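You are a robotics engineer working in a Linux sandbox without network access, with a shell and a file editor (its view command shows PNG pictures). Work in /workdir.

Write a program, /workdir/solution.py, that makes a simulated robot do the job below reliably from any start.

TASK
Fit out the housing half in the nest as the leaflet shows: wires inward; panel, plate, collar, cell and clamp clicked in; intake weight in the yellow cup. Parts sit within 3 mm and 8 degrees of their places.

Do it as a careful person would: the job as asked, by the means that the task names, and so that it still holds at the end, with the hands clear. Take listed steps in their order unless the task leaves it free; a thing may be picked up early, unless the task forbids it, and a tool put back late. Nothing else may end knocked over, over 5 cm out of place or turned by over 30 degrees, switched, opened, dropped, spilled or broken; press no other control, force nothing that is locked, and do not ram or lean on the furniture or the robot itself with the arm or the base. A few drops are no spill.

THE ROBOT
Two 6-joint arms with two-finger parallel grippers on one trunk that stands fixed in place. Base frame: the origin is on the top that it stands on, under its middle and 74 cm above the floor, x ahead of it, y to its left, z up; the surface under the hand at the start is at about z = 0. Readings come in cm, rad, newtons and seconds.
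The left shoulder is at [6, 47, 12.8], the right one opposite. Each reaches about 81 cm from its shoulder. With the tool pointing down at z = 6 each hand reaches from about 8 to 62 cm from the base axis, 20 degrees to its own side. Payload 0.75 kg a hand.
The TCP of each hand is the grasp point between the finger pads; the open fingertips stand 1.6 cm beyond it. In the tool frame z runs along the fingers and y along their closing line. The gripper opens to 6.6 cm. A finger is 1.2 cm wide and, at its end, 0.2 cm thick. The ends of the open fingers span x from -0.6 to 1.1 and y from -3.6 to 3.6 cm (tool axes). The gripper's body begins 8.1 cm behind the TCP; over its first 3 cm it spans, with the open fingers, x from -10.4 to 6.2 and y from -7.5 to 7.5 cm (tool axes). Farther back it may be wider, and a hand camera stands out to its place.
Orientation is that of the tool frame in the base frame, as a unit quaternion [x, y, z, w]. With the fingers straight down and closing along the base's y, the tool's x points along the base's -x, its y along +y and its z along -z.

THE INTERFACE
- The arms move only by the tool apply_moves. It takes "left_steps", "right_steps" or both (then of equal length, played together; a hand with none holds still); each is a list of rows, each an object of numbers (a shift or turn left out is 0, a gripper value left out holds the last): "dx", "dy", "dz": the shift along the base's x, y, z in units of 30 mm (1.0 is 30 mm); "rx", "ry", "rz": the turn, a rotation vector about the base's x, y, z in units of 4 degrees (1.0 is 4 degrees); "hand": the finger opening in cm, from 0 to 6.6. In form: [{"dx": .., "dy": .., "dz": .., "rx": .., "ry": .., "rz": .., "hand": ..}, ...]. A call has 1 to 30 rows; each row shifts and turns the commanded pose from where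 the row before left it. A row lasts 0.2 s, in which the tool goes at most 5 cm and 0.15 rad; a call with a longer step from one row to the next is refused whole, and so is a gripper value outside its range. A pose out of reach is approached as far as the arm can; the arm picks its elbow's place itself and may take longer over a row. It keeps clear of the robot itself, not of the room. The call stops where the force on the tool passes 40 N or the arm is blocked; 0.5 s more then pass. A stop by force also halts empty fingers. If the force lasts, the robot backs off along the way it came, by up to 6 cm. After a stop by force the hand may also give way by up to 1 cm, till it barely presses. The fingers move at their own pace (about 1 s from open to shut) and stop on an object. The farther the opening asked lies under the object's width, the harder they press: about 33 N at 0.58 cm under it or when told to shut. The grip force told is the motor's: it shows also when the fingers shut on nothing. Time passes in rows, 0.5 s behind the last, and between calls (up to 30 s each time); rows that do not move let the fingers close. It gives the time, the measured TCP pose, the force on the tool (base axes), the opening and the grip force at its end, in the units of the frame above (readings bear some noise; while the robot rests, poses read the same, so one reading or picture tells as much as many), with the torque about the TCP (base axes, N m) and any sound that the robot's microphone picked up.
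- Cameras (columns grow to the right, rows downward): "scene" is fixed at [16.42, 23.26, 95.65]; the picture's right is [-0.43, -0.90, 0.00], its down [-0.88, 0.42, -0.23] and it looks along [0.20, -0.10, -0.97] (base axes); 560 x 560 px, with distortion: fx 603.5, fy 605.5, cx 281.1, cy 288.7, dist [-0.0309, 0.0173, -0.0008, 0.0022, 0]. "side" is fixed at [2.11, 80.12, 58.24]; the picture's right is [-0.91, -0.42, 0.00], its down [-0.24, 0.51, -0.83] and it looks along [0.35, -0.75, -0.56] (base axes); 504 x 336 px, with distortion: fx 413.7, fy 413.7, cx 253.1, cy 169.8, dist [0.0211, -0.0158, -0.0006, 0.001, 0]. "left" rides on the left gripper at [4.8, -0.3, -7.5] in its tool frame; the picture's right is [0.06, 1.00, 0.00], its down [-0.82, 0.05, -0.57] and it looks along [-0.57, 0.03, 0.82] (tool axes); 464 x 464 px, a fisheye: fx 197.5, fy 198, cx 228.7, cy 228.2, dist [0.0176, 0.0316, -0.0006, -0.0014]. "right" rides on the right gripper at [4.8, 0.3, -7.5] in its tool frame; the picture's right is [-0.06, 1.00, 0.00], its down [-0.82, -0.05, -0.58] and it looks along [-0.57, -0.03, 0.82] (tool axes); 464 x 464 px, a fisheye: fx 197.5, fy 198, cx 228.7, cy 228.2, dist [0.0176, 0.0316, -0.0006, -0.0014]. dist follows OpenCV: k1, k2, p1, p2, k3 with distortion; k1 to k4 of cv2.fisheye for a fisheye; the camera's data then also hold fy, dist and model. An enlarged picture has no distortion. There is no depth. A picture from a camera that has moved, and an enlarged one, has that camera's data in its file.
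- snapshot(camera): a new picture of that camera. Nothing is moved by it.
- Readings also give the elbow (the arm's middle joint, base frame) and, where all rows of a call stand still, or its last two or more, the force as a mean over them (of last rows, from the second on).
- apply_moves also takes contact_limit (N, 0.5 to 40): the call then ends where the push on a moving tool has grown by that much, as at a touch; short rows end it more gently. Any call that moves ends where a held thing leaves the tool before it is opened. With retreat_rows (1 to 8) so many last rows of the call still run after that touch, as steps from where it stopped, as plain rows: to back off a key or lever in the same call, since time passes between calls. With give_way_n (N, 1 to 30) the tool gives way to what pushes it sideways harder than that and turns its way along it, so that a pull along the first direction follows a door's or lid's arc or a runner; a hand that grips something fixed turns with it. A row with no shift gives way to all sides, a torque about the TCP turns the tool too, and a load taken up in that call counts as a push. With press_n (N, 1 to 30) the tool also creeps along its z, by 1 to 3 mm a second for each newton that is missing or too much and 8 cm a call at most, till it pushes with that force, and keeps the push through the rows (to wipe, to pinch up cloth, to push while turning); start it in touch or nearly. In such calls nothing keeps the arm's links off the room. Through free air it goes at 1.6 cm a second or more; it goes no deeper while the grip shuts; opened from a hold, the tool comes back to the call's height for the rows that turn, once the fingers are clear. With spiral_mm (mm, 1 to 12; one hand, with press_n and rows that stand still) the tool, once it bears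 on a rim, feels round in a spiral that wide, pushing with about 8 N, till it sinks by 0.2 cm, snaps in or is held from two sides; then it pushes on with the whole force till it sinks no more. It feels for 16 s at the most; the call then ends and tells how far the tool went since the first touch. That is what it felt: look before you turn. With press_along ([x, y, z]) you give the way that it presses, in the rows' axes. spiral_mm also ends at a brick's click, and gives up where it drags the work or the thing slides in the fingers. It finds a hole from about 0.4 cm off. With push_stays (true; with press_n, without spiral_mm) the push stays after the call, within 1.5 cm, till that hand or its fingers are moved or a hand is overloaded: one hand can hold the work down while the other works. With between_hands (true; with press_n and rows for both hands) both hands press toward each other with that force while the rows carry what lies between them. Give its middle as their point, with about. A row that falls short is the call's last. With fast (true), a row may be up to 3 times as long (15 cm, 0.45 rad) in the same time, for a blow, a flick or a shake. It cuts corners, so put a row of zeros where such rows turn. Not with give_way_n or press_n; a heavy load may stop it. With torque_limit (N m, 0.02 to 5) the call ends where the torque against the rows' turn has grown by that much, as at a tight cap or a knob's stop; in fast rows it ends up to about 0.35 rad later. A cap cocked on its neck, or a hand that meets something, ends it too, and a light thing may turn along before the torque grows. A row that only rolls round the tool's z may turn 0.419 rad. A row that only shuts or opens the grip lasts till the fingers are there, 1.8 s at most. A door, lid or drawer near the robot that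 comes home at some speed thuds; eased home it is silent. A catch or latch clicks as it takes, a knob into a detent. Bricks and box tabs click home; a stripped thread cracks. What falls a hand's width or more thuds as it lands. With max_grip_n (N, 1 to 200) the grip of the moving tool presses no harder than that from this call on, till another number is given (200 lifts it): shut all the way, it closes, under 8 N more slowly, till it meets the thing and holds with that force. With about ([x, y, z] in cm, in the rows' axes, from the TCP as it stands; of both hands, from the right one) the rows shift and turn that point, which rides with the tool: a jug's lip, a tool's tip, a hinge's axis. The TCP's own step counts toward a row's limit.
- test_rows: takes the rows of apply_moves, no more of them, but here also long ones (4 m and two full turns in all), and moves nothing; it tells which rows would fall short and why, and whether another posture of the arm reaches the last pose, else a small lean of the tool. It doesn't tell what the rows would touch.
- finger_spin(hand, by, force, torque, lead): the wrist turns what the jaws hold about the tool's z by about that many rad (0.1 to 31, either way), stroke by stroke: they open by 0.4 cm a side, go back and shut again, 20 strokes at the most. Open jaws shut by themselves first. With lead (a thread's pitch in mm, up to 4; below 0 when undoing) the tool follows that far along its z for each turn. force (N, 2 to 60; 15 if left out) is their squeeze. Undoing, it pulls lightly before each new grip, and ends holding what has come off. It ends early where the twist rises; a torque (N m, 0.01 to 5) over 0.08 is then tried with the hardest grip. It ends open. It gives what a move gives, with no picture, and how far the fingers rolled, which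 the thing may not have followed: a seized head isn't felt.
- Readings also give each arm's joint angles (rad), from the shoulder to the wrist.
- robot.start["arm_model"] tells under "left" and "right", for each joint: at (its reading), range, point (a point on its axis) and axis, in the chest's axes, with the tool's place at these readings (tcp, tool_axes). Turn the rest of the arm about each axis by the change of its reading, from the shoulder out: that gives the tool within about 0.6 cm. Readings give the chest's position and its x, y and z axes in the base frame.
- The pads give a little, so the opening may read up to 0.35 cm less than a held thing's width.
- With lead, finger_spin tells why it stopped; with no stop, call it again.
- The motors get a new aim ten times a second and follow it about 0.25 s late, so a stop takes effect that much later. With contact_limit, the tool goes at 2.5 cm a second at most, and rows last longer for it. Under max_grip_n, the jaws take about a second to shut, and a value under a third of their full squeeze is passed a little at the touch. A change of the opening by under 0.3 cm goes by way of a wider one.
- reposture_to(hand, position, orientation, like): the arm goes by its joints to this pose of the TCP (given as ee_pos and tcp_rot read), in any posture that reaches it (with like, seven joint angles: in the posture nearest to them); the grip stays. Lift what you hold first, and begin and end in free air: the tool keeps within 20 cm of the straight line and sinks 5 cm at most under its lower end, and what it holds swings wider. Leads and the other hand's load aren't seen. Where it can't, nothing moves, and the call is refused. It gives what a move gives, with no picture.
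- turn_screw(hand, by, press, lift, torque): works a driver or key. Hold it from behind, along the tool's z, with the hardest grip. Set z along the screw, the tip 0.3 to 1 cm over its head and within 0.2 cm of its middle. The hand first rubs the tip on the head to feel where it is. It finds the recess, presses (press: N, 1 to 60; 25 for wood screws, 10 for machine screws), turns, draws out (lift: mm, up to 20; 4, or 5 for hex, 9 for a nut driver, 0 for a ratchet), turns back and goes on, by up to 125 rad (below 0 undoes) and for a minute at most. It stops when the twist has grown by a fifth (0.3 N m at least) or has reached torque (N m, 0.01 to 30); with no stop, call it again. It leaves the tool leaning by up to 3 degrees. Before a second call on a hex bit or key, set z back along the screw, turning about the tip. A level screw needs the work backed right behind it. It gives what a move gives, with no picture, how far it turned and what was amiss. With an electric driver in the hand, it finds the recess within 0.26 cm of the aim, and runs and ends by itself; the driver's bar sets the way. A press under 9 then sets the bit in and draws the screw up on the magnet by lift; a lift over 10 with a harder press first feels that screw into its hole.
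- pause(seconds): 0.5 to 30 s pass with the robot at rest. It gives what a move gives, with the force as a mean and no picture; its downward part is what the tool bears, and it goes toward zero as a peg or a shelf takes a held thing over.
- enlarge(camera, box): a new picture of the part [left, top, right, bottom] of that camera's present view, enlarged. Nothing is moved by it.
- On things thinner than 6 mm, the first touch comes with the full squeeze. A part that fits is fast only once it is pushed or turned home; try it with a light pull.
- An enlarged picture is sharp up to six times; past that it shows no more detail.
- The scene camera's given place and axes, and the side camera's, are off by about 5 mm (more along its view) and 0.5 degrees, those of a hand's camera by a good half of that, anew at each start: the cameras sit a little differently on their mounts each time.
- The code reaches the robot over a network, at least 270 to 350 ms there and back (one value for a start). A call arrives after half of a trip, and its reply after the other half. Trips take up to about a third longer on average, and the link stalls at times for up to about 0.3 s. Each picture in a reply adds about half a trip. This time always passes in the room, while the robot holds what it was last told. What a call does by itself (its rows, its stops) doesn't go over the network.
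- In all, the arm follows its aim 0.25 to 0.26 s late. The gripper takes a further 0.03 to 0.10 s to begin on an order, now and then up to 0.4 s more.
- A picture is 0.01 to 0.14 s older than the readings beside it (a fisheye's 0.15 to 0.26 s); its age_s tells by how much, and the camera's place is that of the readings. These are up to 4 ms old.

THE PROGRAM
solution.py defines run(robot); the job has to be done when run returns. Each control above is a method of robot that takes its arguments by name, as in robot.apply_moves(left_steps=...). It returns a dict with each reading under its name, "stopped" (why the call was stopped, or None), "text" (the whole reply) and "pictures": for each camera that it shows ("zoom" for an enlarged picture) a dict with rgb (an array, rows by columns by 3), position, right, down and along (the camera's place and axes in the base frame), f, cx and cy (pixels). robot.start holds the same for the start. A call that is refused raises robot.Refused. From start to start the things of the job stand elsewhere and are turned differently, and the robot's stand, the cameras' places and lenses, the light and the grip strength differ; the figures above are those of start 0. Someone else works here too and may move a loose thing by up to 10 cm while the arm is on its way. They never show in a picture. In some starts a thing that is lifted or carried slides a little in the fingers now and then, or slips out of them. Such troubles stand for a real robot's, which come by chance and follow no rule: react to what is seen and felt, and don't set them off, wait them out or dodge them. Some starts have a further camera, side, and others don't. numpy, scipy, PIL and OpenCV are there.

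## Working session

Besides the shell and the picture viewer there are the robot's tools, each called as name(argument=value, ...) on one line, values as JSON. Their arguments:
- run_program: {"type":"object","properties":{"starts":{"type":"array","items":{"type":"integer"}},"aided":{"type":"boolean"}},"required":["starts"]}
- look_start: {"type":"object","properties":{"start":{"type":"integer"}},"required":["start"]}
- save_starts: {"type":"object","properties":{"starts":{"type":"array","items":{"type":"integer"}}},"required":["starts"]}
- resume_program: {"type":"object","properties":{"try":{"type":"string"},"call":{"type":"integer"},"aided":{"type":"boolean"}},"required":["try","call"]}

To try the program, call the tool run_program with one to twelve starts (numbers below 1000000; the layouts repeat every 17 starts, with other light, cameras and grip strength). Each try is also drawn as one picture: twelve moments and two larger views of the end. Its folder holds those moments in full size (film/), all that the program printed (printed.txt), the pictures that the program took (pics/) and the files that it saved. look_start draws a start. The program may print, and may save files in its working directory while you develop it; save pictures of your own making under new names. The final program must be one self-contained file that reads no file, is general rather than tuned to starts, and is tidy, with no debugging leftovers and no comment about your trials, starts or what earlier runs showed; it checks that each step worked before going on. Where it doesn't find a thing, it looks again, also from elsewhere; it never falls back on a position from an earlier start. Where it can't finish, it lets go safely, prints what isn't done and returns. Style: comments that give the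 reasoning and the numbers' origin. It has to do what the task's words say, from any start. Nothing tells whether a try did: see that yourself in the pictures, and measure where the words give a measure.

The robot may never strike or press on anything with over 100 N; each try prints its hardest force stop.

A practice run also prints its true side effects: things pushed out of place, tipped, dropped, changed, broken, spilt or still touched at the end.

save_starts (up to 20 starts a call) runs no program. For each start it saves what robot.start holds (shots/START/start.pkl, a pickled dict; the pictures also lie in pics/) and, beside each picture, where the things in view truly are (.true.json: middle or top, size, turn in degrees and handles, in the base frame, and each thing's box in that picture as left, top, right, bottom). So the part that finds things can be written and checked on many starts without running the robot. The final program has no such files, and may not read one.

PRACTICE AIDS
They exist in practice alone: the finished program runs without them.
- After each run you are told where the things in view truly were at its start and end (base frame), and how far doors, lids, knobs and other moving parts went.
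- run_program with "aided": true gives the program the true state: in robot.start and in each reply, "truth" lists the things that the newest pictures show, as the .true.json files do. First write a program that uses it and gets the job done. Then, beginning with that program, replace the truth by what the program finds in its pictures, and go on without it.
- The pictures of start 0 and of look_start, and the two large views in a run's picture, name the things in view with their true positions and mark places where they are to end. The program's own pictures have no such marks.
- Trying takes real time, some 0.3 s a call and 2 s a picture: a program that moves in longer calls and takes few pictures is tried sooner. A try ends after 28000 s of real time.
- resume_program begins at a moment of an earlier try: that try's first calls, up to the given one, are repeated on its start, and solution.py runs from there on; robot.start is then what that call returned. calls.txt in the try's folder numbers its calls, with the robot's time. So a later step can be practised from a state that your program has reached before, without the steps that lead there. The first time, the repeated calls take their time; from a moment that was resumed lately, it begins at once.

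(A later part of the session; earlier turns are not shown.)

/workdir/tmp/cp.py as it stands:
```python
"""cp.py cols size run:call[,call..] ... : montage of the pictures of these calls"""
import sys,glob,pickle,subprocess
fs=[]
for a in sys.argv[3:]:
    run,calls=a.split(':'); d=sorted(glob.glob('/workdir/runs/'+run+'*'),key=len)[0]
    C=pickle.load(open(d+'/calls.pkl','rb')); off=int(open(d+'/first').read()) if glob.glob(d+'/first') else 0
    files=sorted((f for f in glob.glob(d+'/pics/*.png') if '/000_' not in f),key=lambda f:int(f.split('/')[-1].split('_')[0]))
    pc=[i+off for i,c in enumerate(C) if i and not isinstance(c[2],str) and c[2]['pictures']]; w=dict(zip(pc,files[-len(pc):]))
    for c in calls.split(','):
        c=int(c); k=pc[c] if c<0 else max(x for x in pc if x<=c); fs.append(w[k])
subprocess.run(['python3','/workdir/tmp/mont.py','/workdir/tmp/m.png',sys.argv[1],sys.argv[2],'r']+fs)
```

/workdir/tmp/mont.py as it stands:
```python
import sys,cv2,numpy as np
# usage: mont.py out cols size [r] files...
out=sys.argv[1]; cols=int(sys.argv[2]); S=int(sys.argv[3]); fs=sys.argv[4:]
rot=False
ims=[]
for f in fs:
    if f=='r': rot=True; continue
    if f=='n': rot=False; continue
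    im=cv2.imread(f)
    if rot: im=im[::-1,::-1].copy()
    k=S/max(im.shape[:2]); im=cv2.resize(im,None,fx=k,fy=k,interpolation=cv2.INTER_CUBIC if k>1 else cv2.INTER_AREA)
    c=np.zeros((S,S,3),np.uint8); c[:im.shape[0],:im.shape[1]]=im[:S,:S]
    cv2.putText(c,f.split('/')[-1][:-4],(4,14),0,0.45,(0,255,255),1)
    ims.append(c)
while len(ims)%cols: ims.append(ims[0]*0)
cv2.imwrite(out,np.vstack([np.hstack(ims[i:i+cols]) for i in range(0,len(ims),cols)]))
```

run_program(starts=[119,121,122,124,125,128,120,123,126,127], aided=true)

```text
start 119: the program ran to its end; ended at 1846 s after 439 calls; force stops 0; side effects: none; picture: runs/038_start119/film.png
truly, at the start (base frame, cm): bare housing half middle [39.2, 32.5, 0.8], turned -82.0 degrees; leaded pump middle [46.7, 9.7, 3.0], turned -90.0 degrees; piped intake weight middle [40.7, -3.6, 1.7], turned 90.0 degrees; leaded switch panel middle [46.7, 19.4, 3.0], turned -90.0 degrees; leaded lamp plate middle [46.7, 0.5, 3.0], turned -90.0 degrees; leaded battery cell middle [41.7, 13.8, 2.5], turned -180.0 degrees; piped bottle collar middle [44.3, 4.2, 3.0], turned -90.0 degrees; pump clamp middle [19.4, 30.8, 1.3], turned -78.0 degrees; crank case middle [35.5, -13.5, 3.6], turned -90.0 degrees; large motor middle [44.0, -13.5, 3.2], turned -90.0 degrees; diaphragm holder middle [27.0, -16.5, 0.7], turned -90.0 degrees; short intake tube middle [41.2, 1.4, 2.0]; wobble plate middle [37.0, -21.5, 0.9], turned -90.0 degrees; brass cam middle [45.0, -21.5, 0.6], turned -90.0 degrees; short feed tube middle [46.9, 5.0, 3.3]; red cell wire middle [43.4, 12.2, 1.7]
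truly, at the end (base frame, cm): bare housing half middle [29.6, 9.9, 2.0], turned -89.0 degrees; leaded pump middle [46.7, 9.7, 3.0], turned -90.0 degrees; piped intake weight middle [40.7, -3.6, 1.7], turned 90.0 degrees; leaded switch panel middle [46.7, 19.4, 3.0], turned -90.0 degrees; leaded lamp plate middle [46.7, 0.5, 3.0], turned -90.0 degrees; leaded battery cell middle [41.7, 13.8, 2.5], turned -180.0 degrees; piped bottle collar middle [44.3, 4.2, 3.0], turned -90.0 degrees; pump clamp middle [24.5, 14.0, 2.3], turned 82.0 degrees; diaphragm holder middle [27.0, -16.5, 0.7], turned -90.0 degrees; wobble plate middle [37.0, -21.5, 0.9], turned -90.0 degrees; crank case middle [35.5, -13.5, 3.6], turned -90.0 degrees; brass cam middle [45.0, -21.5, 0.6], turned -90.0 degrees; valve plate middle [44.5, -43.5, 0.6], turned -90.0 degrees; large motor middle [44.0, -13.5, 3.2], turned -90.0 degrees; pump head middle [44.5, -52.5, 1.2], turned -90.0 degrees
DROP housing from [3.7 9.2 4.9] to [-2.6 10.3 -0.4] 1 t11
seat_housing induced
MOVED [-26.  18.  -2.  -0.  -0.  72.]
seat_clamp the clamp is not where it should be
DROP clamp from [-11.2   8.6   5.7] to [-11.    4.   -0.7] 172 t180
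seat_clamp induced
seat_clamp the clamp is not in sight
seat_clamp the clamp is not in sight
seat_clamp the clamp is not in sight
seat_clamp the clamp is not in sight
seat_clamp the clamp is not in sight
seat_clamp the clamp is not in sight
seat_clamp the clamp is not in sight
Not done: clamp

start 121: the program ran to its end; ended at 293 s after 117 calls; force stops 0; side effects: fit clamp is still touched; picture: runs/038_start121/film.png
truly, at the start (base frame, cm): bare housing half middle [40.2, 36.0, 0.8], turned -92.0 degrees; leaded pump middle [46.7, 9.7, 3.0], turned -90.0 degrees; piped intake weight middle [40.7, -3.6, 1.7], turned 90.0 degrees; leaded switch panel middle [46.7, 19.4, 3.0], turned -90.0 degrees; leaded lamp plate middle [46.7, 0.5, 3.0], turned -90.0 degrees; leaded battery cell middle [41.7, 13.8, 2.5], turned -180.0 degrees; piped bottle collar middle [44.3, 4.2, 3.0], turned -90.0 degrees; pump clamp middle [25.4, 33.0, 1.3], turned -85.0 degrees; crank case middle [35.5, -13.5, 3.6], turned -90.0 degrees; diaphragm holder middle [27.0, -16.5, 0.7], turned -90.0 degrees; short intake tube middle [41.2, 1.4, 2.0]; large motor middle [44.0, -13.5, 3.2], turned -90.0 degrees; wobble plate middle [37.0, -21.5, 0.9], turned -90.0 degrees; short feed tube middle [46.9, 5.0, 3.3]; black cell wire middle [43.6, 11.7, 1.7]; red cell wire middle [43.4, 12.2, 1.7]
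truly, at the end (base frame, cm): bare housing half middle [29.6, 9.9, 2.0], turned -89.0 degrees; leaded pump middle [46.7, 9.7, 3.0], turned -90.0 degrees; piped intake weight middle [40.7, -3.6, 1.7], turned 90.0 degrees; leaded switch panel middle [46.9, 19.4, 3.0], turned -90.0 degrees; leaded lamp plate middle [46.7, 0.5, 3.0], turned -90.0 degrees; leaded battery cell middle [41.7, 13.8, 2.5], turned 180.0 degrees; piped bottle collar middle [44.3, 4.2, 3.0], turned -90.0 degrees; pump clamp middle [18.8, 40.7, 6.9], turned -85.0 degrees; diaphragm holder middle [27.0, -16.5, 0.7], turned -90.0 degrees; wobble plate middle [37.0, -21.5, 0.9], turned -90.0 degrees; crank case middle [35.5, -13.5, 3.6], turned -90.0 degrees; red cell wire middle [43.5, 12.2, 1.7]; valve plate middle [44.5, -43.5, 0.6], turned -90.0 degrees; brass cam middle [45.0, -21.5, 0.6], turned -90.0 degrees; black cell wire middle [43.7, 11.7, 1.7]; black motor wire middle [48.8, 16.5, 2.2]
DROP housing from [ 5.7 14.3  4.8] to [-1.6 15.4  0.1] -7 t10
seat_housing induced
misplace a pose is out of reach
misplace a pose is out of reach
misplace a pose is out of reach
misplace a pose is out of reach
misplace a pose is out of reach
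misplace a pose is out of reach
misplace a pose is out of reach
misplace a pose is out of reach
misplace a pose is out of reach
finish a pose is out of reach
finish a pose is out of reach
finish a pose is out of reach
finish a pose is out of reach
finish a pose is out of reach
finish a pose is out of reach
finish a pose is out of reach
finish a pose is out of reach
finish a pose is out of reach
Not done: clamp

start 122: the program ran to its end; ended at 1290 s after 369 calls; force stops 0; side effects: none; picture: runs/038_start122/film.png
truly, at the start (base frame, cm): bare housing half middle [35.5, 35.7, 0.8], turned -95.0 degrees; leaded pump middle [46.7, 9.7, 3.0], turned -90.0 degrees; piped intake weight middle [40.7, -3.6, 1.7], turned 90.0 degrees; leaded switch panel middle [46.7, 19.4, 3.0], turned -90.0 degrees; leaded lamp plate middle [46.7, 0.5, 3.0], turned -90.0 degrees; leaded battery cell middle [41.7, 13.8, 2.5], turned -180.0 degrees; piped bottle collar middle [44.3, 4.2, 3.0], turned -90.0 degrees; pump clamp middle [14.9, 25.1, 1.3], turned -107.0 degrees; short intake tube middle [41.2, 1.4, 2.0]; crank case middle [35.5, -13.5, 3.6], turned -90.0 degrees; large motor middle [44.0, -13.5, 3.2], turned -90.0 degrees; short feed tube middle [46.9, 5.0, 3.3]; diaphragm holder middle [27.0, -16.5, 0.7], turned -90.0 degrees; wobble plate middle [37.0, -21.5, 0.9], turned -90.0 degrees; black cell wire middle [43.6, 11.7, 1.7]; red cell wire middle [43.4, 12.2, 1.7]
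truly, at the end (base frame, cm): bare housing half middle [29.5, 10.0, 2.0], turned -90.0 degrees; leaded pump middle [46.7, 9.7, 3.0], turned -90.0 degrees; piped intake weight middle [40.7, -3.6, 1.7], turned 90.0 degrees; leaded switch panel middle [46.7, 19.4, 3.0], turned -90.0 degrees; leaded lamp plate middle [46.7, 0.5, 3.0], turned -90.0 degrees; leaded battery cell middle [41.7, 13.8, 2.5], turned -180.0 degrees; piped bottle collar middle [44.3, 4.2, 3.0], turned -90.0 degrees; pump clamp middle [35.5, 11.3, 3.4], turned -89.0 degrees; diaphragm holder middle [27.0, -16.5, 0.7], turned -90.0 degrees; wobble plate middle [37.0, -21.5, 0.9], turned -90.0 degrees; crank case middle [35.5, -13.5, 3.6], turned -90.0 degrees; valve plate middle [44.5, -43.5, 0.6], turned -90.0 degrees; brass cam middle [45.0, -21.5, 0.6], turned -90.0 degrees; large motor middle [44.0, -13.5, 3.2], turned -90.0 degrees; pump head middle [44.5, -52.5, 1.2], turned -90.0 degrees
DROP housing from [ 5.7 25.3  4.2] to [-0.3 25.9 -2.2] -5 t2
seat_housing induced
MOVED [-30.  16.  -2.   0.  -0. -17.]
seat_clamp the clamp is not where it should be
DROP clamp from [-13.9   8.2   5.8] to [-12.2  20.   -2.2] 181 t90
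seat_clamp induced
Done.

start 124: the program ran to its end; ended at 293 s after 116 calls; force stops 0; side effects: fit clamp is still touched; picture: runs/038_start124/film.png
truly, at the start (base frame, cm): bare housing half middle [29.1, 35.5, 0.8], turned -101.0 degrees; leaded pump middle [46.7, 9.7, 3.0], turned -90.0 degrees; piped intake weight middle [40.7, -3.6, 1.7], turned 90.0 degrees; leaded switch panel middle [46.7, 19.4, 3.0], turned -90.0 degrees; leaded lamp plate middle [46.7, 0.5, 3.0], turned -90.0 degrees; leaded battery cell middle [41.7, 13.8, 2.5], turned -180.0 degrees; piped bottle collar middle [44.3, 4.2, 3.0], turned -90.0 degrees; pump clamp middle [15.7, 26.9, 1.3], turned -66.0 degrees; short intake tube middle [41.2, 1.4, 2.0]; crank case middle [35.5, -13.5, 3.6], turned -90.0 degrees; large motor middle [44.0, -13.5, 3.2], turned -90.0 degrees; short feed tube middle [46.9, 5.0, 3.3]; diaphragm holder middle [27.0, -16.5, 0.7], turned -90.0 degrees; wobble plate middle [37.0, -21.5, 0.9], turned -90.0 degrees; black cell wire middle [43.6, 11.7, 1.7]; red cell wire middle [43.4, 12.2, 1.7]
truly, at the end (base frame, cm): bare housing half middle [29.6, 9.8, 2.0], turned -89.0 degrees; leaded pump middle [46.7, 9.7, 3.0], turned -90.0 degrees; piped intake weight middle [40.7, -3.6, 1.7], turned 90.0 degrees; leaded switch panel middle [46.7, 19.4, 3.0], turned -90.0 degrees; leaded lamp plate middle [46.7, 0.5, 3.0], turned -90.0 degrees; leaded battery cell middle [41.7, 13.8, 2.5], turned -180.0 degrees; piped bottle collar middle [44.3, 4.2, 3.0], turned -90.0 degrees; pump clamp middle [8.7, 34.1, 5.1], turned -95.0 degrees; diaphragm holder middle [27.0, -16.5, 0.7], turned -90.0 degrees; wobble plate middle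 [37.0, -21.5, 0.9], turned -90.0 degrees; crank case middle [35.5, -13.5, 3.6], turned -90.0 degrees; valve plate middle [44.5, -43.5, 0.6], turned -90.0 degrees; brass cam middle [45.0, -21.5, 0.6], turned -90.0 degrees; large motor middle [44.0, -13.5, 3.2], turned -90.0 degrees; red cell wire middle [43.4, 12.2, 1.7]; black cell wire middle [43.6, 11.7, 1.7]
DROP housing from [-0.7 22.5  4.6] to [-6.8 23.8 -2.2] -7 t2
seat_housing induced
misplace a pose is out of reach
misplace a pose is out of reach
misplace a pose is out of reach
misplace a pose is out of reach
misplace a pose is out of reach
misplace a pose is out of reach
misplace a pose is out of reach
misplace a pose is out of reach
misplace a pose is out of reach
finish a pose is out of reach
finish a pose is out of reach
finish a pose is out of reach
finish a pose is out of reach
finish a pose is out of reach
finish a pose is out of reach
finish a pose is out of reach
finish a pose is out of reach
finish a pose is out of reach
Not done: clamp

start 125: the program ran to its end; ended at 276 s after 114 calls; force stops 0; side effects: fit clamp is still touched; picture: runs/038_start125/film.png
truly, at the start (base frame, cm): bare housing half middle [27.5, 32.1, 0.8], turned -61.0 degrees; leaded pump middle [46.7, 9.7, 3.0], turned -90.0 degrees; piped intake weight middle [40.7, -3.6, 1.7], turned 90.0 degrees; leaded switch panel middle [46.7, 19.4, 3.0], turned -90.0 degrees; leaded lamp plate middle [46.7, 0.5, 3.0], turned -90.0 degrees; leaded battery cell middle [41.7, 13.8, 2.5], turned -180.0 degrees; piped bottle collar middle [44.3, 4.2, 3.0], turned -90.0 degrees; pump clamp middle [18.9, 26.5, 1.3], turned -123.0 degrees; crank case middle [35.5, -13.5, 3.6], turned -90.0 degrees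; large motor middle [44.0, -13.5, 3.2], turned -90.0 degrees; short intake tube middle [41.2, 1.4, 2.0]; diaphragm holder middle [27.0, -16.5, 0.7], turned -90.0 degrees; red cell wire middle [43.4, 12.2, 1.7]; black cell wire middle [43.6, 11.7, 1.7]; black motor wire middle [48.7, 16.5, 2.2]; wobble plate middle [37.0, -21.5, 0.9], turned -90.0 degrees
truly, at the end (base frame, cm): bare housing half middle [29.6, 9.9, 2.0], turned -90.0 degrees; leaded pump middle [46.7, 9.7, 3.0], turned -90.0 degrees; piped intake weight middle [40.7, -3.6, 1.7], turned 90.0 degrees; leaded switch panel middle [46.7, 19.4, 3.0], turned -90.0 degrees; leaded lamp plate middle [46.7, 0.5, 3.0], turned -90.0 degrees; leaded battery cell middle [41.7, 13.8, 2.5], turned -180.0 degrees; piped bottle collar middle [44.3, 4.2, 3.0], turned -90.0 degrees; pump clamp middle [13.8, 34.9, 5.5], turned -124.0 degrees; diaphragm holder middle [27.0, -16.5, 0.7], turned -90.0 degrees; wobble plate middle [37.0, -21.5, 0.9], turned -90.0 degrees; crank case middle [35.5, -13.5, 3.6], turned -90.0 degrees; red cell wire middle [43.4, 12.2, 1.7]; black cell wire middle [43.6, 11.7, 1.7]; brass cam middle [45.0, -21.5, 0.6], turned -90.0 degrees; valve plate middle [44.5, -43.5, 0.6], turned -90.0 degrees; black motor wire middle [48.7, 16.5, 2.2]
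DROP housing from [-0.8  8.7  4.3] to [-6.9  7.3 -0.4] 7 t6
seat_housing induced
misplace a pose is out of reach
misplace a pose is out of reach
misplace a pose is out of reach
misplace a pose is out of reach
misplace a pose is out of reach
misplace a pose is out of reach
misplace a pose is out of reach
misplace a pose is out of reach
misplace a pose is out of reach
finish a pose is out of reach
finish a pose is out of reach
finish a pose is out of reach
finish a pose is out of reach
finish a pose is out of reach
finish a pose is out of reach
finish a pose is out of reach
finish a pose is out of reach
finish a pose is out of reach
Not done: clamp

start 128: the program ran to its end; ended at 734 s after 225 calls; force stops 0; side effects: none; picture: runs/038_start128/film.png
truly, at the start (base frame, cm): bare housing half middle [37.7, 33.3, 0.8], turned -93.0 degrees; leaded pump middle [46.7, 9.7, 3.0], turned -90.0 degrees; piped intake weight middle [40.7, -3.6, 1.7], turned 90.0 degrees; leaded switch panel middle [46.7, 19.4, 3.0], turned -90.0 degrees; leaded lamp plate middle [46.7, 0.5, 3.0], turned -90.0 degrees; leaded battery cell middle [41.7, 13.8, 2.5], turned -180.0 degrees; piped bottle collar middle [44.3, 4.2, 3.0], turned -90.0 degrees; pump clamp middle [14.8, 17.6, 1.3], turned -59.0 degrees; short intake tube middle [41.2, 1.4, 2.0]; crank case middle [35.5, -13.5, 3.6], turned -90.0 degrees; large motor middle [44.0, -13.5, 3.2], turned -90.0 degrees; short feed tube middle [46.9, 5.0, 3.3]; diaphragm holder middle [27.0, -16.5, 0.7], turned -90.0 degrees; wobble plate middle [37.0, -21.5, 0.9], turned -90.0 degrees; black cell wire middle [43.6, 11.7, 1.7]; red cell wire middle [43.4, 12.2, 1.7]
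truly, at the end (base frame, cm): bare housing half middle [29.4, 10.2, 2.0], turned -91.0 degrees; leaded pump middle [46.7, 9.7, 3.0], turned -90.0 degrees; piped intake weight middle [40.7, -3.6, 1.7], turned 90.0 degrees; leaded switch panel middle [46.7, 19.4, 3.0], turned -90.0 degrees; leaded lamp plate middle [46.7, 0.5, 3.0], turned -90.0 degrees; leaded battery cell middle [41.7, 13.8, 2.5], turned -180.0 degrees; piped bottle collar middle [44.3, 4.2, 3.0], turned -90.0 degrees; pump clamp middle [35.4, 11.3, 3.4], turned -90.0 degrees; diaphragm holder middle [27.0, -16.5, 0.7], turned -90.0 degrees; wobble plate middle [37.0, -21.5, 0.9], turned -90.0 degrees; crank case middle [35.5, -13.5, 3.6], turned -90.0 degrees; valve plate middle [44.5, -43.5, 0.6], turned -90.0 degrees; brass cam middle [45.0, -21.5, 0.6], turned -90.0 degrees; large motor middle [44.0, -13.5, 3.2], turned -90.0 degrees; pump head middle [44.5, -52.5, 1.2], turned -90.0 degrees
DROP housing from [0.7 2.4 4.5] to [-5.4  2.4 -0.7] -2 t5
seat_housing induced
MOVED [-31.   5.  -2.  -0.   0.   1.]
seat_clamp the clamp is not where it should be
DROP clamp from [0.3 1.2 5.8] to [0.1 1.3 0.5] 0 t0
seat_clamp induced
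Done.

start 120: the program ran to its end; ended at 875 s after 261 calls; force stops 0; side effects: none; picture: runs/038_start120/film.png
truly, at the start (base frame, cm): bare housing half middle [28.1, 35.5, 0.8], turned -84.0 degrees; leaded pump middle [46.7, 9.7, 3.0], turned -90.0 degrees; piped intake weight middle [40.7, -3.6, 1.7], turned 90.0 degrees; leaded switch panel middle [46.7, 19.4, 3.0], turned -90.0 degrees; leaded lamp plate middle [46.7, 0.5, 3.0], turned -90.0 degrees; leaded battery cell middle [41.7, 13.8, 2.5], turned -180.0 degrees; piped bottle collar middle [44.3, 4.2, 3.0], turned -90.0 degrees; pump clamp middle [26.8, 30.6, 1.3], turned -67.0 degrees; short intake tube middle [41.2, 1.4, 2.0]; crank case middle [35.5, -13.5, 3.6], turned -90.0 degrees; large motor middle [44.0, -13.5, 3.2], turned -90.0 degrees; short feed tube middle [46.9, 5.0, 3.3]; diaphragm holder middle [27.0, -16.5, 0.7], turned -90.0 degrees; wobble plate middle [37.0, -21.5, 0.9], turned -90.0 degrees; black cell wire middle [43.6, 11.7, 1.7]; brass cam middle [45.0, -21.5, 0.6], turned -90.0 degrees
truly, at the end (base frame, cm): bare housing half middle [29.5, 10.1, 2.0], turned -90.0 degrees; leaded pump middle [46.7, 9.7, 3.0], turned -90.0 degrees; piped intake weight middle [40.7, -3.6, 1.7], turned 90.0 degrees; leaded switch panel middle [46.7, 19.4, 3.0], turned -90.0 degrees; leaded lamp plate middle [46.7, 0.5, 3.0], turned -90.0 degrees; leaded battery cell middle [41.7, 13.8, 2.5], turned -180.0 degrees; piped bottle collar middle [44.3, 4.2, 3.0], turned -90.0 degrees; pump clamp middle [35.4, 11.4, 3.4], turned -90.0 degrees; diaphragm holder middle [27.0, -16.5, 0.7], turned -90.0 degrees; wobble plate middle [37.0, -21.5, 0.9],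 turned -90.0 degrees; crank case middle [35.5, -13.5, 3.6], turned -90.0 degrees; brass cam middle [45.0, -21.5, 0.6], turned -90.0 degrees; valve plate middle [44.5, -43.5, 0.6], turned -90.0 degrees; large motor middle [44.0, -13.5, 3.2], turned -90.0 degrees
DROP housing from [-1.7 26.3  4.4] to [-7.6 25.7 -2.2] 6 t2
seat_housing induced
MOVED [-18.  18.  -2.   0.  -0.  22.]
seat_clamp the clamp is not where it should be
DROP clamp from [-18.3  17.9   2.8] to [-18.7  18.2  -1.7] 24 t0
seat_clamp induced
seat_clamp the housing is not where it should be
Done.

start 123: the program ran to its end; ended at 1009 s after 304 calls; force stops 0; side effects: none; picture: runs/038_start123/film.png
truly, at the start (base frame, cm): bare housing half middle [28.2, 35.2, 0.8], turned -101.0 degrees; leaded pump middle [46.7, 9.7, 3.0], turned -90.0 degrees; piped intake weight middle [40.7, -3.6, 1.7], turned 90.0 degrees; leaded switch panel middle [46.7, 19.4, 3.0], turned -90.0 degrees; leaded lamp plate middle [46.7, 0.5, 3.0], turned -90.0 degrees; leaded battery cell middle [41.7, 13.8, 2.5], turned -180.0 degrees; piped bottle collar middle [44.3, 4.2, 3.0], turned -90.0 degrees; pump clamp middle [13.1, 17.2, 1.3], turned -115.0 degrees; short intake tube middle [41.2, 1.4, 2.0]; crank case middle [35.5, -13.5, 3.6], turned -90.0 degrees; black motor wire middle [48.7, 16.5, 2.2]; large motor middle [44.0, -13.5, 3.2], turned -90.0 degrees; short feed tube middle [46.9, 5.0, 3.3]; red motor wire middle [49.8, 16.5, 2.0]; red cell wire middle [43.4, 12.2, 1.7]; black cell wire middle [43.6, 11.7, 1.7]
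truly, at the end (base frame, cm): bare housing half middle [29.6, 10.0, 2.0], turned -90.0 degrees; leaded pump middle [46.7, 9.7, 3.0], turned -90.0 degrees; piped intake weight middle [40.7, -3.6, 1.7], turned 90.0 degrees; leaded switch panel middle [46.7, 19.4, 3.0], turned -90.0 degrees; leaded lamp plate middle [46.7, 0.5, 3.0], turned -90.0 degrees; leaded battery cell middle [41.7, 13.8, 2.5], turned -180.0 degrees; piped bottle collar middle [44.3, 4.2, 3.0], turned -90.0 degrees; pump clamp middle [35.6, 11.3, 3.4], turned -89.0 degrees; diaphragm holder middle [27.0, -16.5, 0.7], turned -90.0 degrees; wobble plate middle [37.0, -21.5, 0.9], turned -90.0 degrees; crank case middle [35.5, -13.5, 3.6], turned -90.0 degrees; valve plate middle [44.5, -43.5, 0.6], turned -90.0 degrees; brass cam middle [45.0, -21.5, 0.6], turned -90.0 degrees; large motor middle [44.0, -13.5, 3.2], turned -90.0 degrees; pump head middle [44.5, -52.5, 1.2], turned -90.0 degrees
DROP housing from [-1.1 17.7  4.6] to [-7.9 18.1 -1.2] -12 t7
seat_housing induced
MOVED [-17.  21.  -2.  -0.  -0. -60.]
seat_clamp the clamp is not where it should be
DROP clamp from [-13.3  16.6   6. ] to [-13.3  16.1  -1.7] -51 t0
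seat_clamp induced
Done.

start 126: the program ran to its end; ended at 290 s after 119 calls; force stops 0; side effects: fit clamp is still touched; picture: runs/038_start126/film.png
truly, at the start (base frame, cm): bare housing half middle [37.7, 34.9, 0.8], turned -79.0 degrees; leaded pump middle [46.7, 9.7, 3.0], turned -90.0 degrees; piped intake weight middle [40.7, -3.6, 1.7], turned 90.0 degrees; leaded switch panel middle [46.7, 19.4, 3.0], turned -90.0 degrees; leaded lamp plate middle [46.7, 0.5, 3.0], turned -90.0 degrees; leaded battery cell middle [41.7, 13.8, 2.5], turned -180.0 degrees; piped bottle collar middle [44.3, 4.2, 3.0], turned -90.0 degrees; pump clamp middle [19.3, 31.3, 1.3], turned -118.0 degrees; short intake tube middle [41.2, 1.4, 2.0]; crank case middle [35.5, -13.5, 3.6], turned -90.0 degrees; large motor middle [44.0, -13.5, 3.2], turned -90.0 degrees; short feed tube middle [46.9, 5.0, 3.3]; diaphragm holder middle [27.0, -16.5, 0.7], turned -90.0 degrees; red cell wire middle [43.4, 12.2, 1.7]; black cell wire middle [43.6, 11.7, 1.7]; black motor wire middle [48.7, 16.5, 2.2]
truly, at the end (base frame, cm): bare housing half middle [29.5, 10.0, 2.0], turned -90.0 degrees; leaded pump middle [46.7, 9.7, 3.0], turned -90.0 degrees; piped intake weight middle [40.7, -3.6, 1.7], turned 90.0 degrees; leaded switch panel middle [47.0, 19.4, 3.0], turned -92.0 degrees; leaded lamp plate middle [46.7, 0.5, 3.0], turned -90.0 degrees; leaded battery cell middle [41.7, 13.8, 2.5], turned -180.0 degrees; piped bottle collar middle [44.3, 4.2, 3.0], turned -90.0 degrees; pump clamp middle [13.9, 38.3, 9.4], turned -149.0 degrees; diaphragm holder middle [27.0, -16.5, 0.7], turned -90.0 degrees; wobble plate middle [37.0, -21.5,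 0.9], turned -90.0 degrees; crank case middle [35.5, -13.5, 3.6], turned -90.0 degrees; brass cam middle [45.0, -21.5, 0.6], turned -90.0 degrees; valve plate middle [44.5, -43.5, 0.6], turned -90.0 degrees; large motor middle [44.0, -13.5, 3.2], turned -90.0 degrees; red cell wire middle [43.6, 12.2, 1.7]; black cell wire middle [43.7, 11.7, 1.7]
DROP housing from [ 5.2 16.7  4.8] to [-0.8 16.  -1.1] 6 t7
seat_housing induced
misplace a pose is out of reach
misplace a pose is out of reach
misplace a pose is out of reach
misplace a pose is out of reach
misplace a pose is out of reach
misplace a pose is out of reach
misplace a pose is out of reach
misplace a pose is out of reach
misplace a pose is out of reach
finish a pose is out of reach
finish a pose is out of reach
finish a pose is out of reach
finish a pose is out of reach
finish a pose is out of reach
finish a pose is out of reach
finish a pose is out of reach
finish a pose is out of reach
finish a pose is out of reach
Not done: clamp

start 127: the program ran to its end; ended at 618 s after 200 calls; force stops 0; side effects: none; picture: runs/038_start127/film.png
truly, at the start (base frame, cm): bare housing half middle [32.3, 34.7, 0.8], turned -85.0 degrees; leaded pump middle [46.7, 9.7, 3.0], turned -90.0 degrees; piped intake weight middle [40.7, -3.6, 1.7], turned 90.0 degrees; leaded switch panel middle [46.7, 19.4, 3.0], turned -90.0 degrees; leaded lamp plate middle [46.7, 0.5, 3.0], turned -90.0 degrees; leaded battery cell middle [41.7, 13.8, 2.5], turned -180.0 degrees; piped bottle collar middle [44.3, 4.2, 3.0], turned -90.0 degrees; pump clamp middle [13.1, 20.0, 1.3], turned -76.0 degrees; crank case middle [35.5, -13.5, 3.6], turned -90.0 degrees; large motor middle [44.0, -13.5, 3.2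], turned -90.0 degrees; short intake tube middle [41.2, 1.4, 2.0]; diaphragm holder middle [27.0, -16.5, 0.7], turned -90.0 degrees; short feed tube middle [46.9, 5.0, 3.3]; wobble plate middle [37.0, -21.5, 0.9], turned -90.0 degrees; brass cam middle [45.0, -21.5, 0.6], turned -90.0 degrees; black cell wire middle [43.6, 11.7, 1.7]
truly, at the end (base frame, cm): bare housing half middle [29.5, 10.0, 2.0], turned -89.0 degrees; leaded pump middle [46.7, 9.7, 3.0], turned -90.0 degrees; piped intake weight middle [40.7, -3.6, 1.7], turned 90.0 degrees; leaded switch panel middle [46.7, 19.4, 3.0], turned -90.0 degrees; leaded lamp plate middle [46.7, 0.5, 3.0], turned -90.0 degrees; leaded battery cell middle [41.7, 13.8, 2.5], turned -180.0 degrees; piped bottle collar middle [44.3, 4.2, 3.0], turned -90.0 degrees; pump clamp middle [4.8, 30.5, 1.3], turned 106.0 degrees; diaphragm holder middle [27.0, -16.5, 0.7], turned -90.0 degrees; wobble plate middle [37.0, -21.5, 0.9], turned -90.0 degrees; crank case middle [35.5, -13.5, 3.6], turned -90.0 degrees; brass cam middle [45.0, -21.5, 0.6], turned -90.0 degrees; valve plate middle [44.5, -43.5, 0.6], turned -90.0 degrees; large motor middle [44.0, -13.5, 3.2], turned -90.0 degrees
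DROP housing from [0.9 7.5 4.6] to [-5.6  7.4 -0.7] 2 t9
seat_housing induced
MOVED [-30.  16.  -2.   0.  -0.  14.]
seat_clamp the clamp is not where it should be
seat_clamp a pose is out of reach
DROP clamp from [-29.4  15.9   6. ] to [-30.7  20.5  -1.7] 196 t180
seat_clamp induced
seat_clamp stopped in row 11 (left hand): the arm was blocked (arm near the robot's body); the commanded pose is now the measured one
seat_clamp a pose is out of reach
seat_clamp a pose is out of reach
seat_clamp a pose is out of reach
seat_clamp a pose is out of reach
seat_clamp a pose is out of reach
Not done: clamp
```

```bash
cd /workdir; grep -E "TEXT|PRINT|plan |fingers" runs/038_start121/log.txt | tail -42 | head -22 | cut -c1-260; echo; grep -E "TEXT|PRINT|plan |fingers" runs/038_start127/log.txt | awk '$1>115' | cut -c1-220 | head -60
```

```text
 88 fingers left 0 -> 3.52 tip [-16.63  30.81   3.75  -0.03   0.36  94.59]
 89 TEXT None left hand out of reach, approached as far as the arm can: row 1 (row 1: the arm would meet the robot's body; short by 1.0 cm and 0.0 rad)
 89 PRINT misplace a pose is out of reach
 90 fingers left 0 -> 3.52 tip [-16.64  30.84   3.73  -0.03   0.36  94.59]
 91 TEXT None left hand out of reach, approached as far as the arm can: row 1 (row 1: the arm would meet the robot's body; short by 1.1 cm and 0.0 rad)
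 91 PRINT misplace a pose is out of reach
 92 fingers left 0 -> 3.52 tip [-16.65  30.84   3.71  -0.03   0.36  94.59]
 93 TEXT None left hand out of reach, approached as far as the arm can: row 1 (row 1: the arm would meet the robot's body; short by 1.1 cm and 0.0 rad)
 93 PRINT misplace a pose is out of reach
 94 fingers left 0 -> 3.52 tip [-16.65  30.85   3.7   -0.03   0.36  94.59]
 95 TEXT None left hand out of reach, approached as far as the arm can: row 1 (row 1: the arm would meet the robot's body; short by 1.0 cm and 0.0 rad)
 95 PRINT misplace a pose is out of reach
 96 fingers left 0 -> 3.52 tip [-16.66  30.85   3.7   -0.03   0.36  94.59]
 97 TEXT None left hand out of reach, approached as far as the arm can: row 1 (row 1: the arm would meet the robot's body; short by 1.0 cm and 0.0 rad)
 97 PRINT misplace a pose is out of reach
 98 TEXT None left hand out of reach, approached as far as the arm can: row 1 (row 1: the arm would meet the robot's body; short by 0.5 cm and 0.0 rad)
 98 PRINT finish a pose is out of reach
 99 fingers left 0 -> 3.52 tip [-16.66  30.85   3.69  -0.03   0.36  94.59]
100 TEXT None left hand out of reach, approached as far as the arm can: row 1 (row 1: the arm would meet the robot's body; short by 1.1 cm and 0.0 rad)
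100 PRINT finish a pose is out of reach
101 fingers left 0 -> 3.52 tip [-16.66  30.85   3.69  -0.03   0.36  94.59]
102 TEXT None left hand out of reach, approached as far as the arm can: row 1 (row 1: the arm would meet the robot's body; short by 1.1 cm and 0.0 rad)

116 TEXT None every row is in reach
123 TEXT None every row is in reach
127 TEXT None every row is in reach
134 TEXT None every row is in reach
135 TEXT None left hand out of reach, approached as far as the arm can: row 11 (row 11: the arm would meet the robot's body; short by 2.3 cm and 0.052 rad)
135 PRINT seat_clamp a pose is out of reach
136 TEXT None every row is in reach
147 fingers left 0 -> 3.53 tip [-30.35  16.39  -1.55   0.11  29.03 -75.8 ]
151 PRINT DROP clamp from [-29.4  15.9   6. ] to [-30.7  20.5  -1.7] 196 t180
151 PRINT seat_clamp induced
152 fingers left 0 -> 0.01 tip [-29.3   15.98   6.7    0.2   28.85 -76.25]
153 fingers left 4.4 -> 4.42 tip [-29.3   15.97   6.72   0.21  28.85 -76.25]
160 TEXT None every row is in reach
161 TEXT stopped in row 11 (left hand): the arm was blocked (arm near the robot's body); the commanded pose is now the measured one left hand out of reach, approached as far as the arm can: row 10 (row 10: the arm would 
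161 PRINT seat_clamp stopped in row 11 (left hand): the arm was blocked (arm near the robot's body); the commanded pose is now the measured one
162 TEXT None stops so far: 1
167 TEXT None every row is in reach
168 TEXT None left hand out of reach, approached as far as the arm can: row 10 (row 10: the arm would meet the robot's body; short by 1.0 cm and 0.017 rad) | stops so far: 1
168 PRINT seat_clamp a pose is out of reach
169 TEXT None stops so far: 1
174 TEXT None every row is in reach
175 TEXT None left hand out of reach, approached as far as the arm can: row 10 (row 10: the arm would meet the robot's body; short by 1.7 cm and 0.035 rad) | stops so far: 1
175 PRINT seat_clamp a pose is out of reach
176 TEXT None stops so far: 1
181 TEXT None every row is in reach
182 TEXT None left hand out of reach, approached as far as the arm can: row 10 (row 10: the arm would meet the robot's body; short by 1.6 cm and 0.035 rad) | stops so far: 1
182 PRINT seat_clamp a pose is out of reach
183 TEXT None stops so far: 1
188 TEXT None every row is in reach
189 TEXT None left hand out of reach, approached as far as the arm can: row 10 (row 10: the arm would meet the robot's body; short by 1.6 cm and 0.035 rad) | stops so far: 1
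189 PRINT seat_clamp a pose is out of reach
190 TEXT None stops so far: 1
195 TEXT None every row is in reach
196 TEXT None left hand out of reach, approached as far as the arm can: row 10 (row 10: the arm would meet the robot's body; short by 1.7 cm and 0.035 rad) | stops so far: 1
196 PRINT seat_clamp a pose is out of reach
197 TEXT None stops so far: 1
197 PRINT Not done: clamp
```

```bash
cd /workdir; awk '$1>130 && $1<230' runs/038_start119/log.txt | grep -E "PRINT|v3|v1 clamp" | awk '{k=$1; if(k!=l||/PRINT/){print}; l=k}' | cut -c1-150 | head -40; python3 tmp/cp.py 2 560 038_start119:-3,-1
```

```text
137 fit 121 v3 clamp 0.41/112 [-25.94  18.67  -2.09  17.29 -16.38  70.72]
151 fit 144 v3 clamp 0.03/14 [-20.89  27.46   1.03 -88.46 -19.95  44.97]
167 PRINT DROP clamp from [-11.2   8.6   5.7] to [-11.    4.   -0.7] 172 t180
167 PRINT seat_clamp induced
173 fit 160 v1 clamp 0.56/58 [-10.78   3.72  -2.1    0.01  -0.    -5.75]
174 fit 165 v1 clamp 0.27/29 [ 18.12  28.81  -2.1    0.     0.   -90.54]
184 fit 172 v3 clamp 0.41/157 [ -10.89    3.9    -0.35 -177.96  -15.04   -3.75]
195 fit 184 v3 clamp 0.48/190 [ -10.93    3.91   -0.38 -177.85  -13.96   -4.5 ]
206 fit 196 v3 clamp 0.28/96 [-11.03   4.05  -3.31   1.85 -18.22  -5.73]
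206 PRINT seat_clamp the clamp is not in sight
210 fit 206 v1 clamp 0.55/57 [-10.78   3.73  -2.1    0.01  -0.    -5.57]
211 fit 211 v1 clamp 0.27/29 [ 18.12  28.81  -2.1    0.     0.   -90.53]
212 fit 216 v1 clamp 0.39/50 [ 23.05  19.22  -2.2  -90.02  -0.02  76.36]
213 fit 221 v1 clamp 0.42/54 [ 23.19  18.98  -2.2   90.03  -0.01 -13.16]
223 fit 228 v3 clamp 0.52/182 [-10.9    4.02  -0.36 179.99 -12.46  -7.89]
```

```bash
cd /workdir; ./R 038_start119 228.0 228.1 228.2 121.0 121.1 121.2 2>&1 | tail -5
```

```text
(no output)
```

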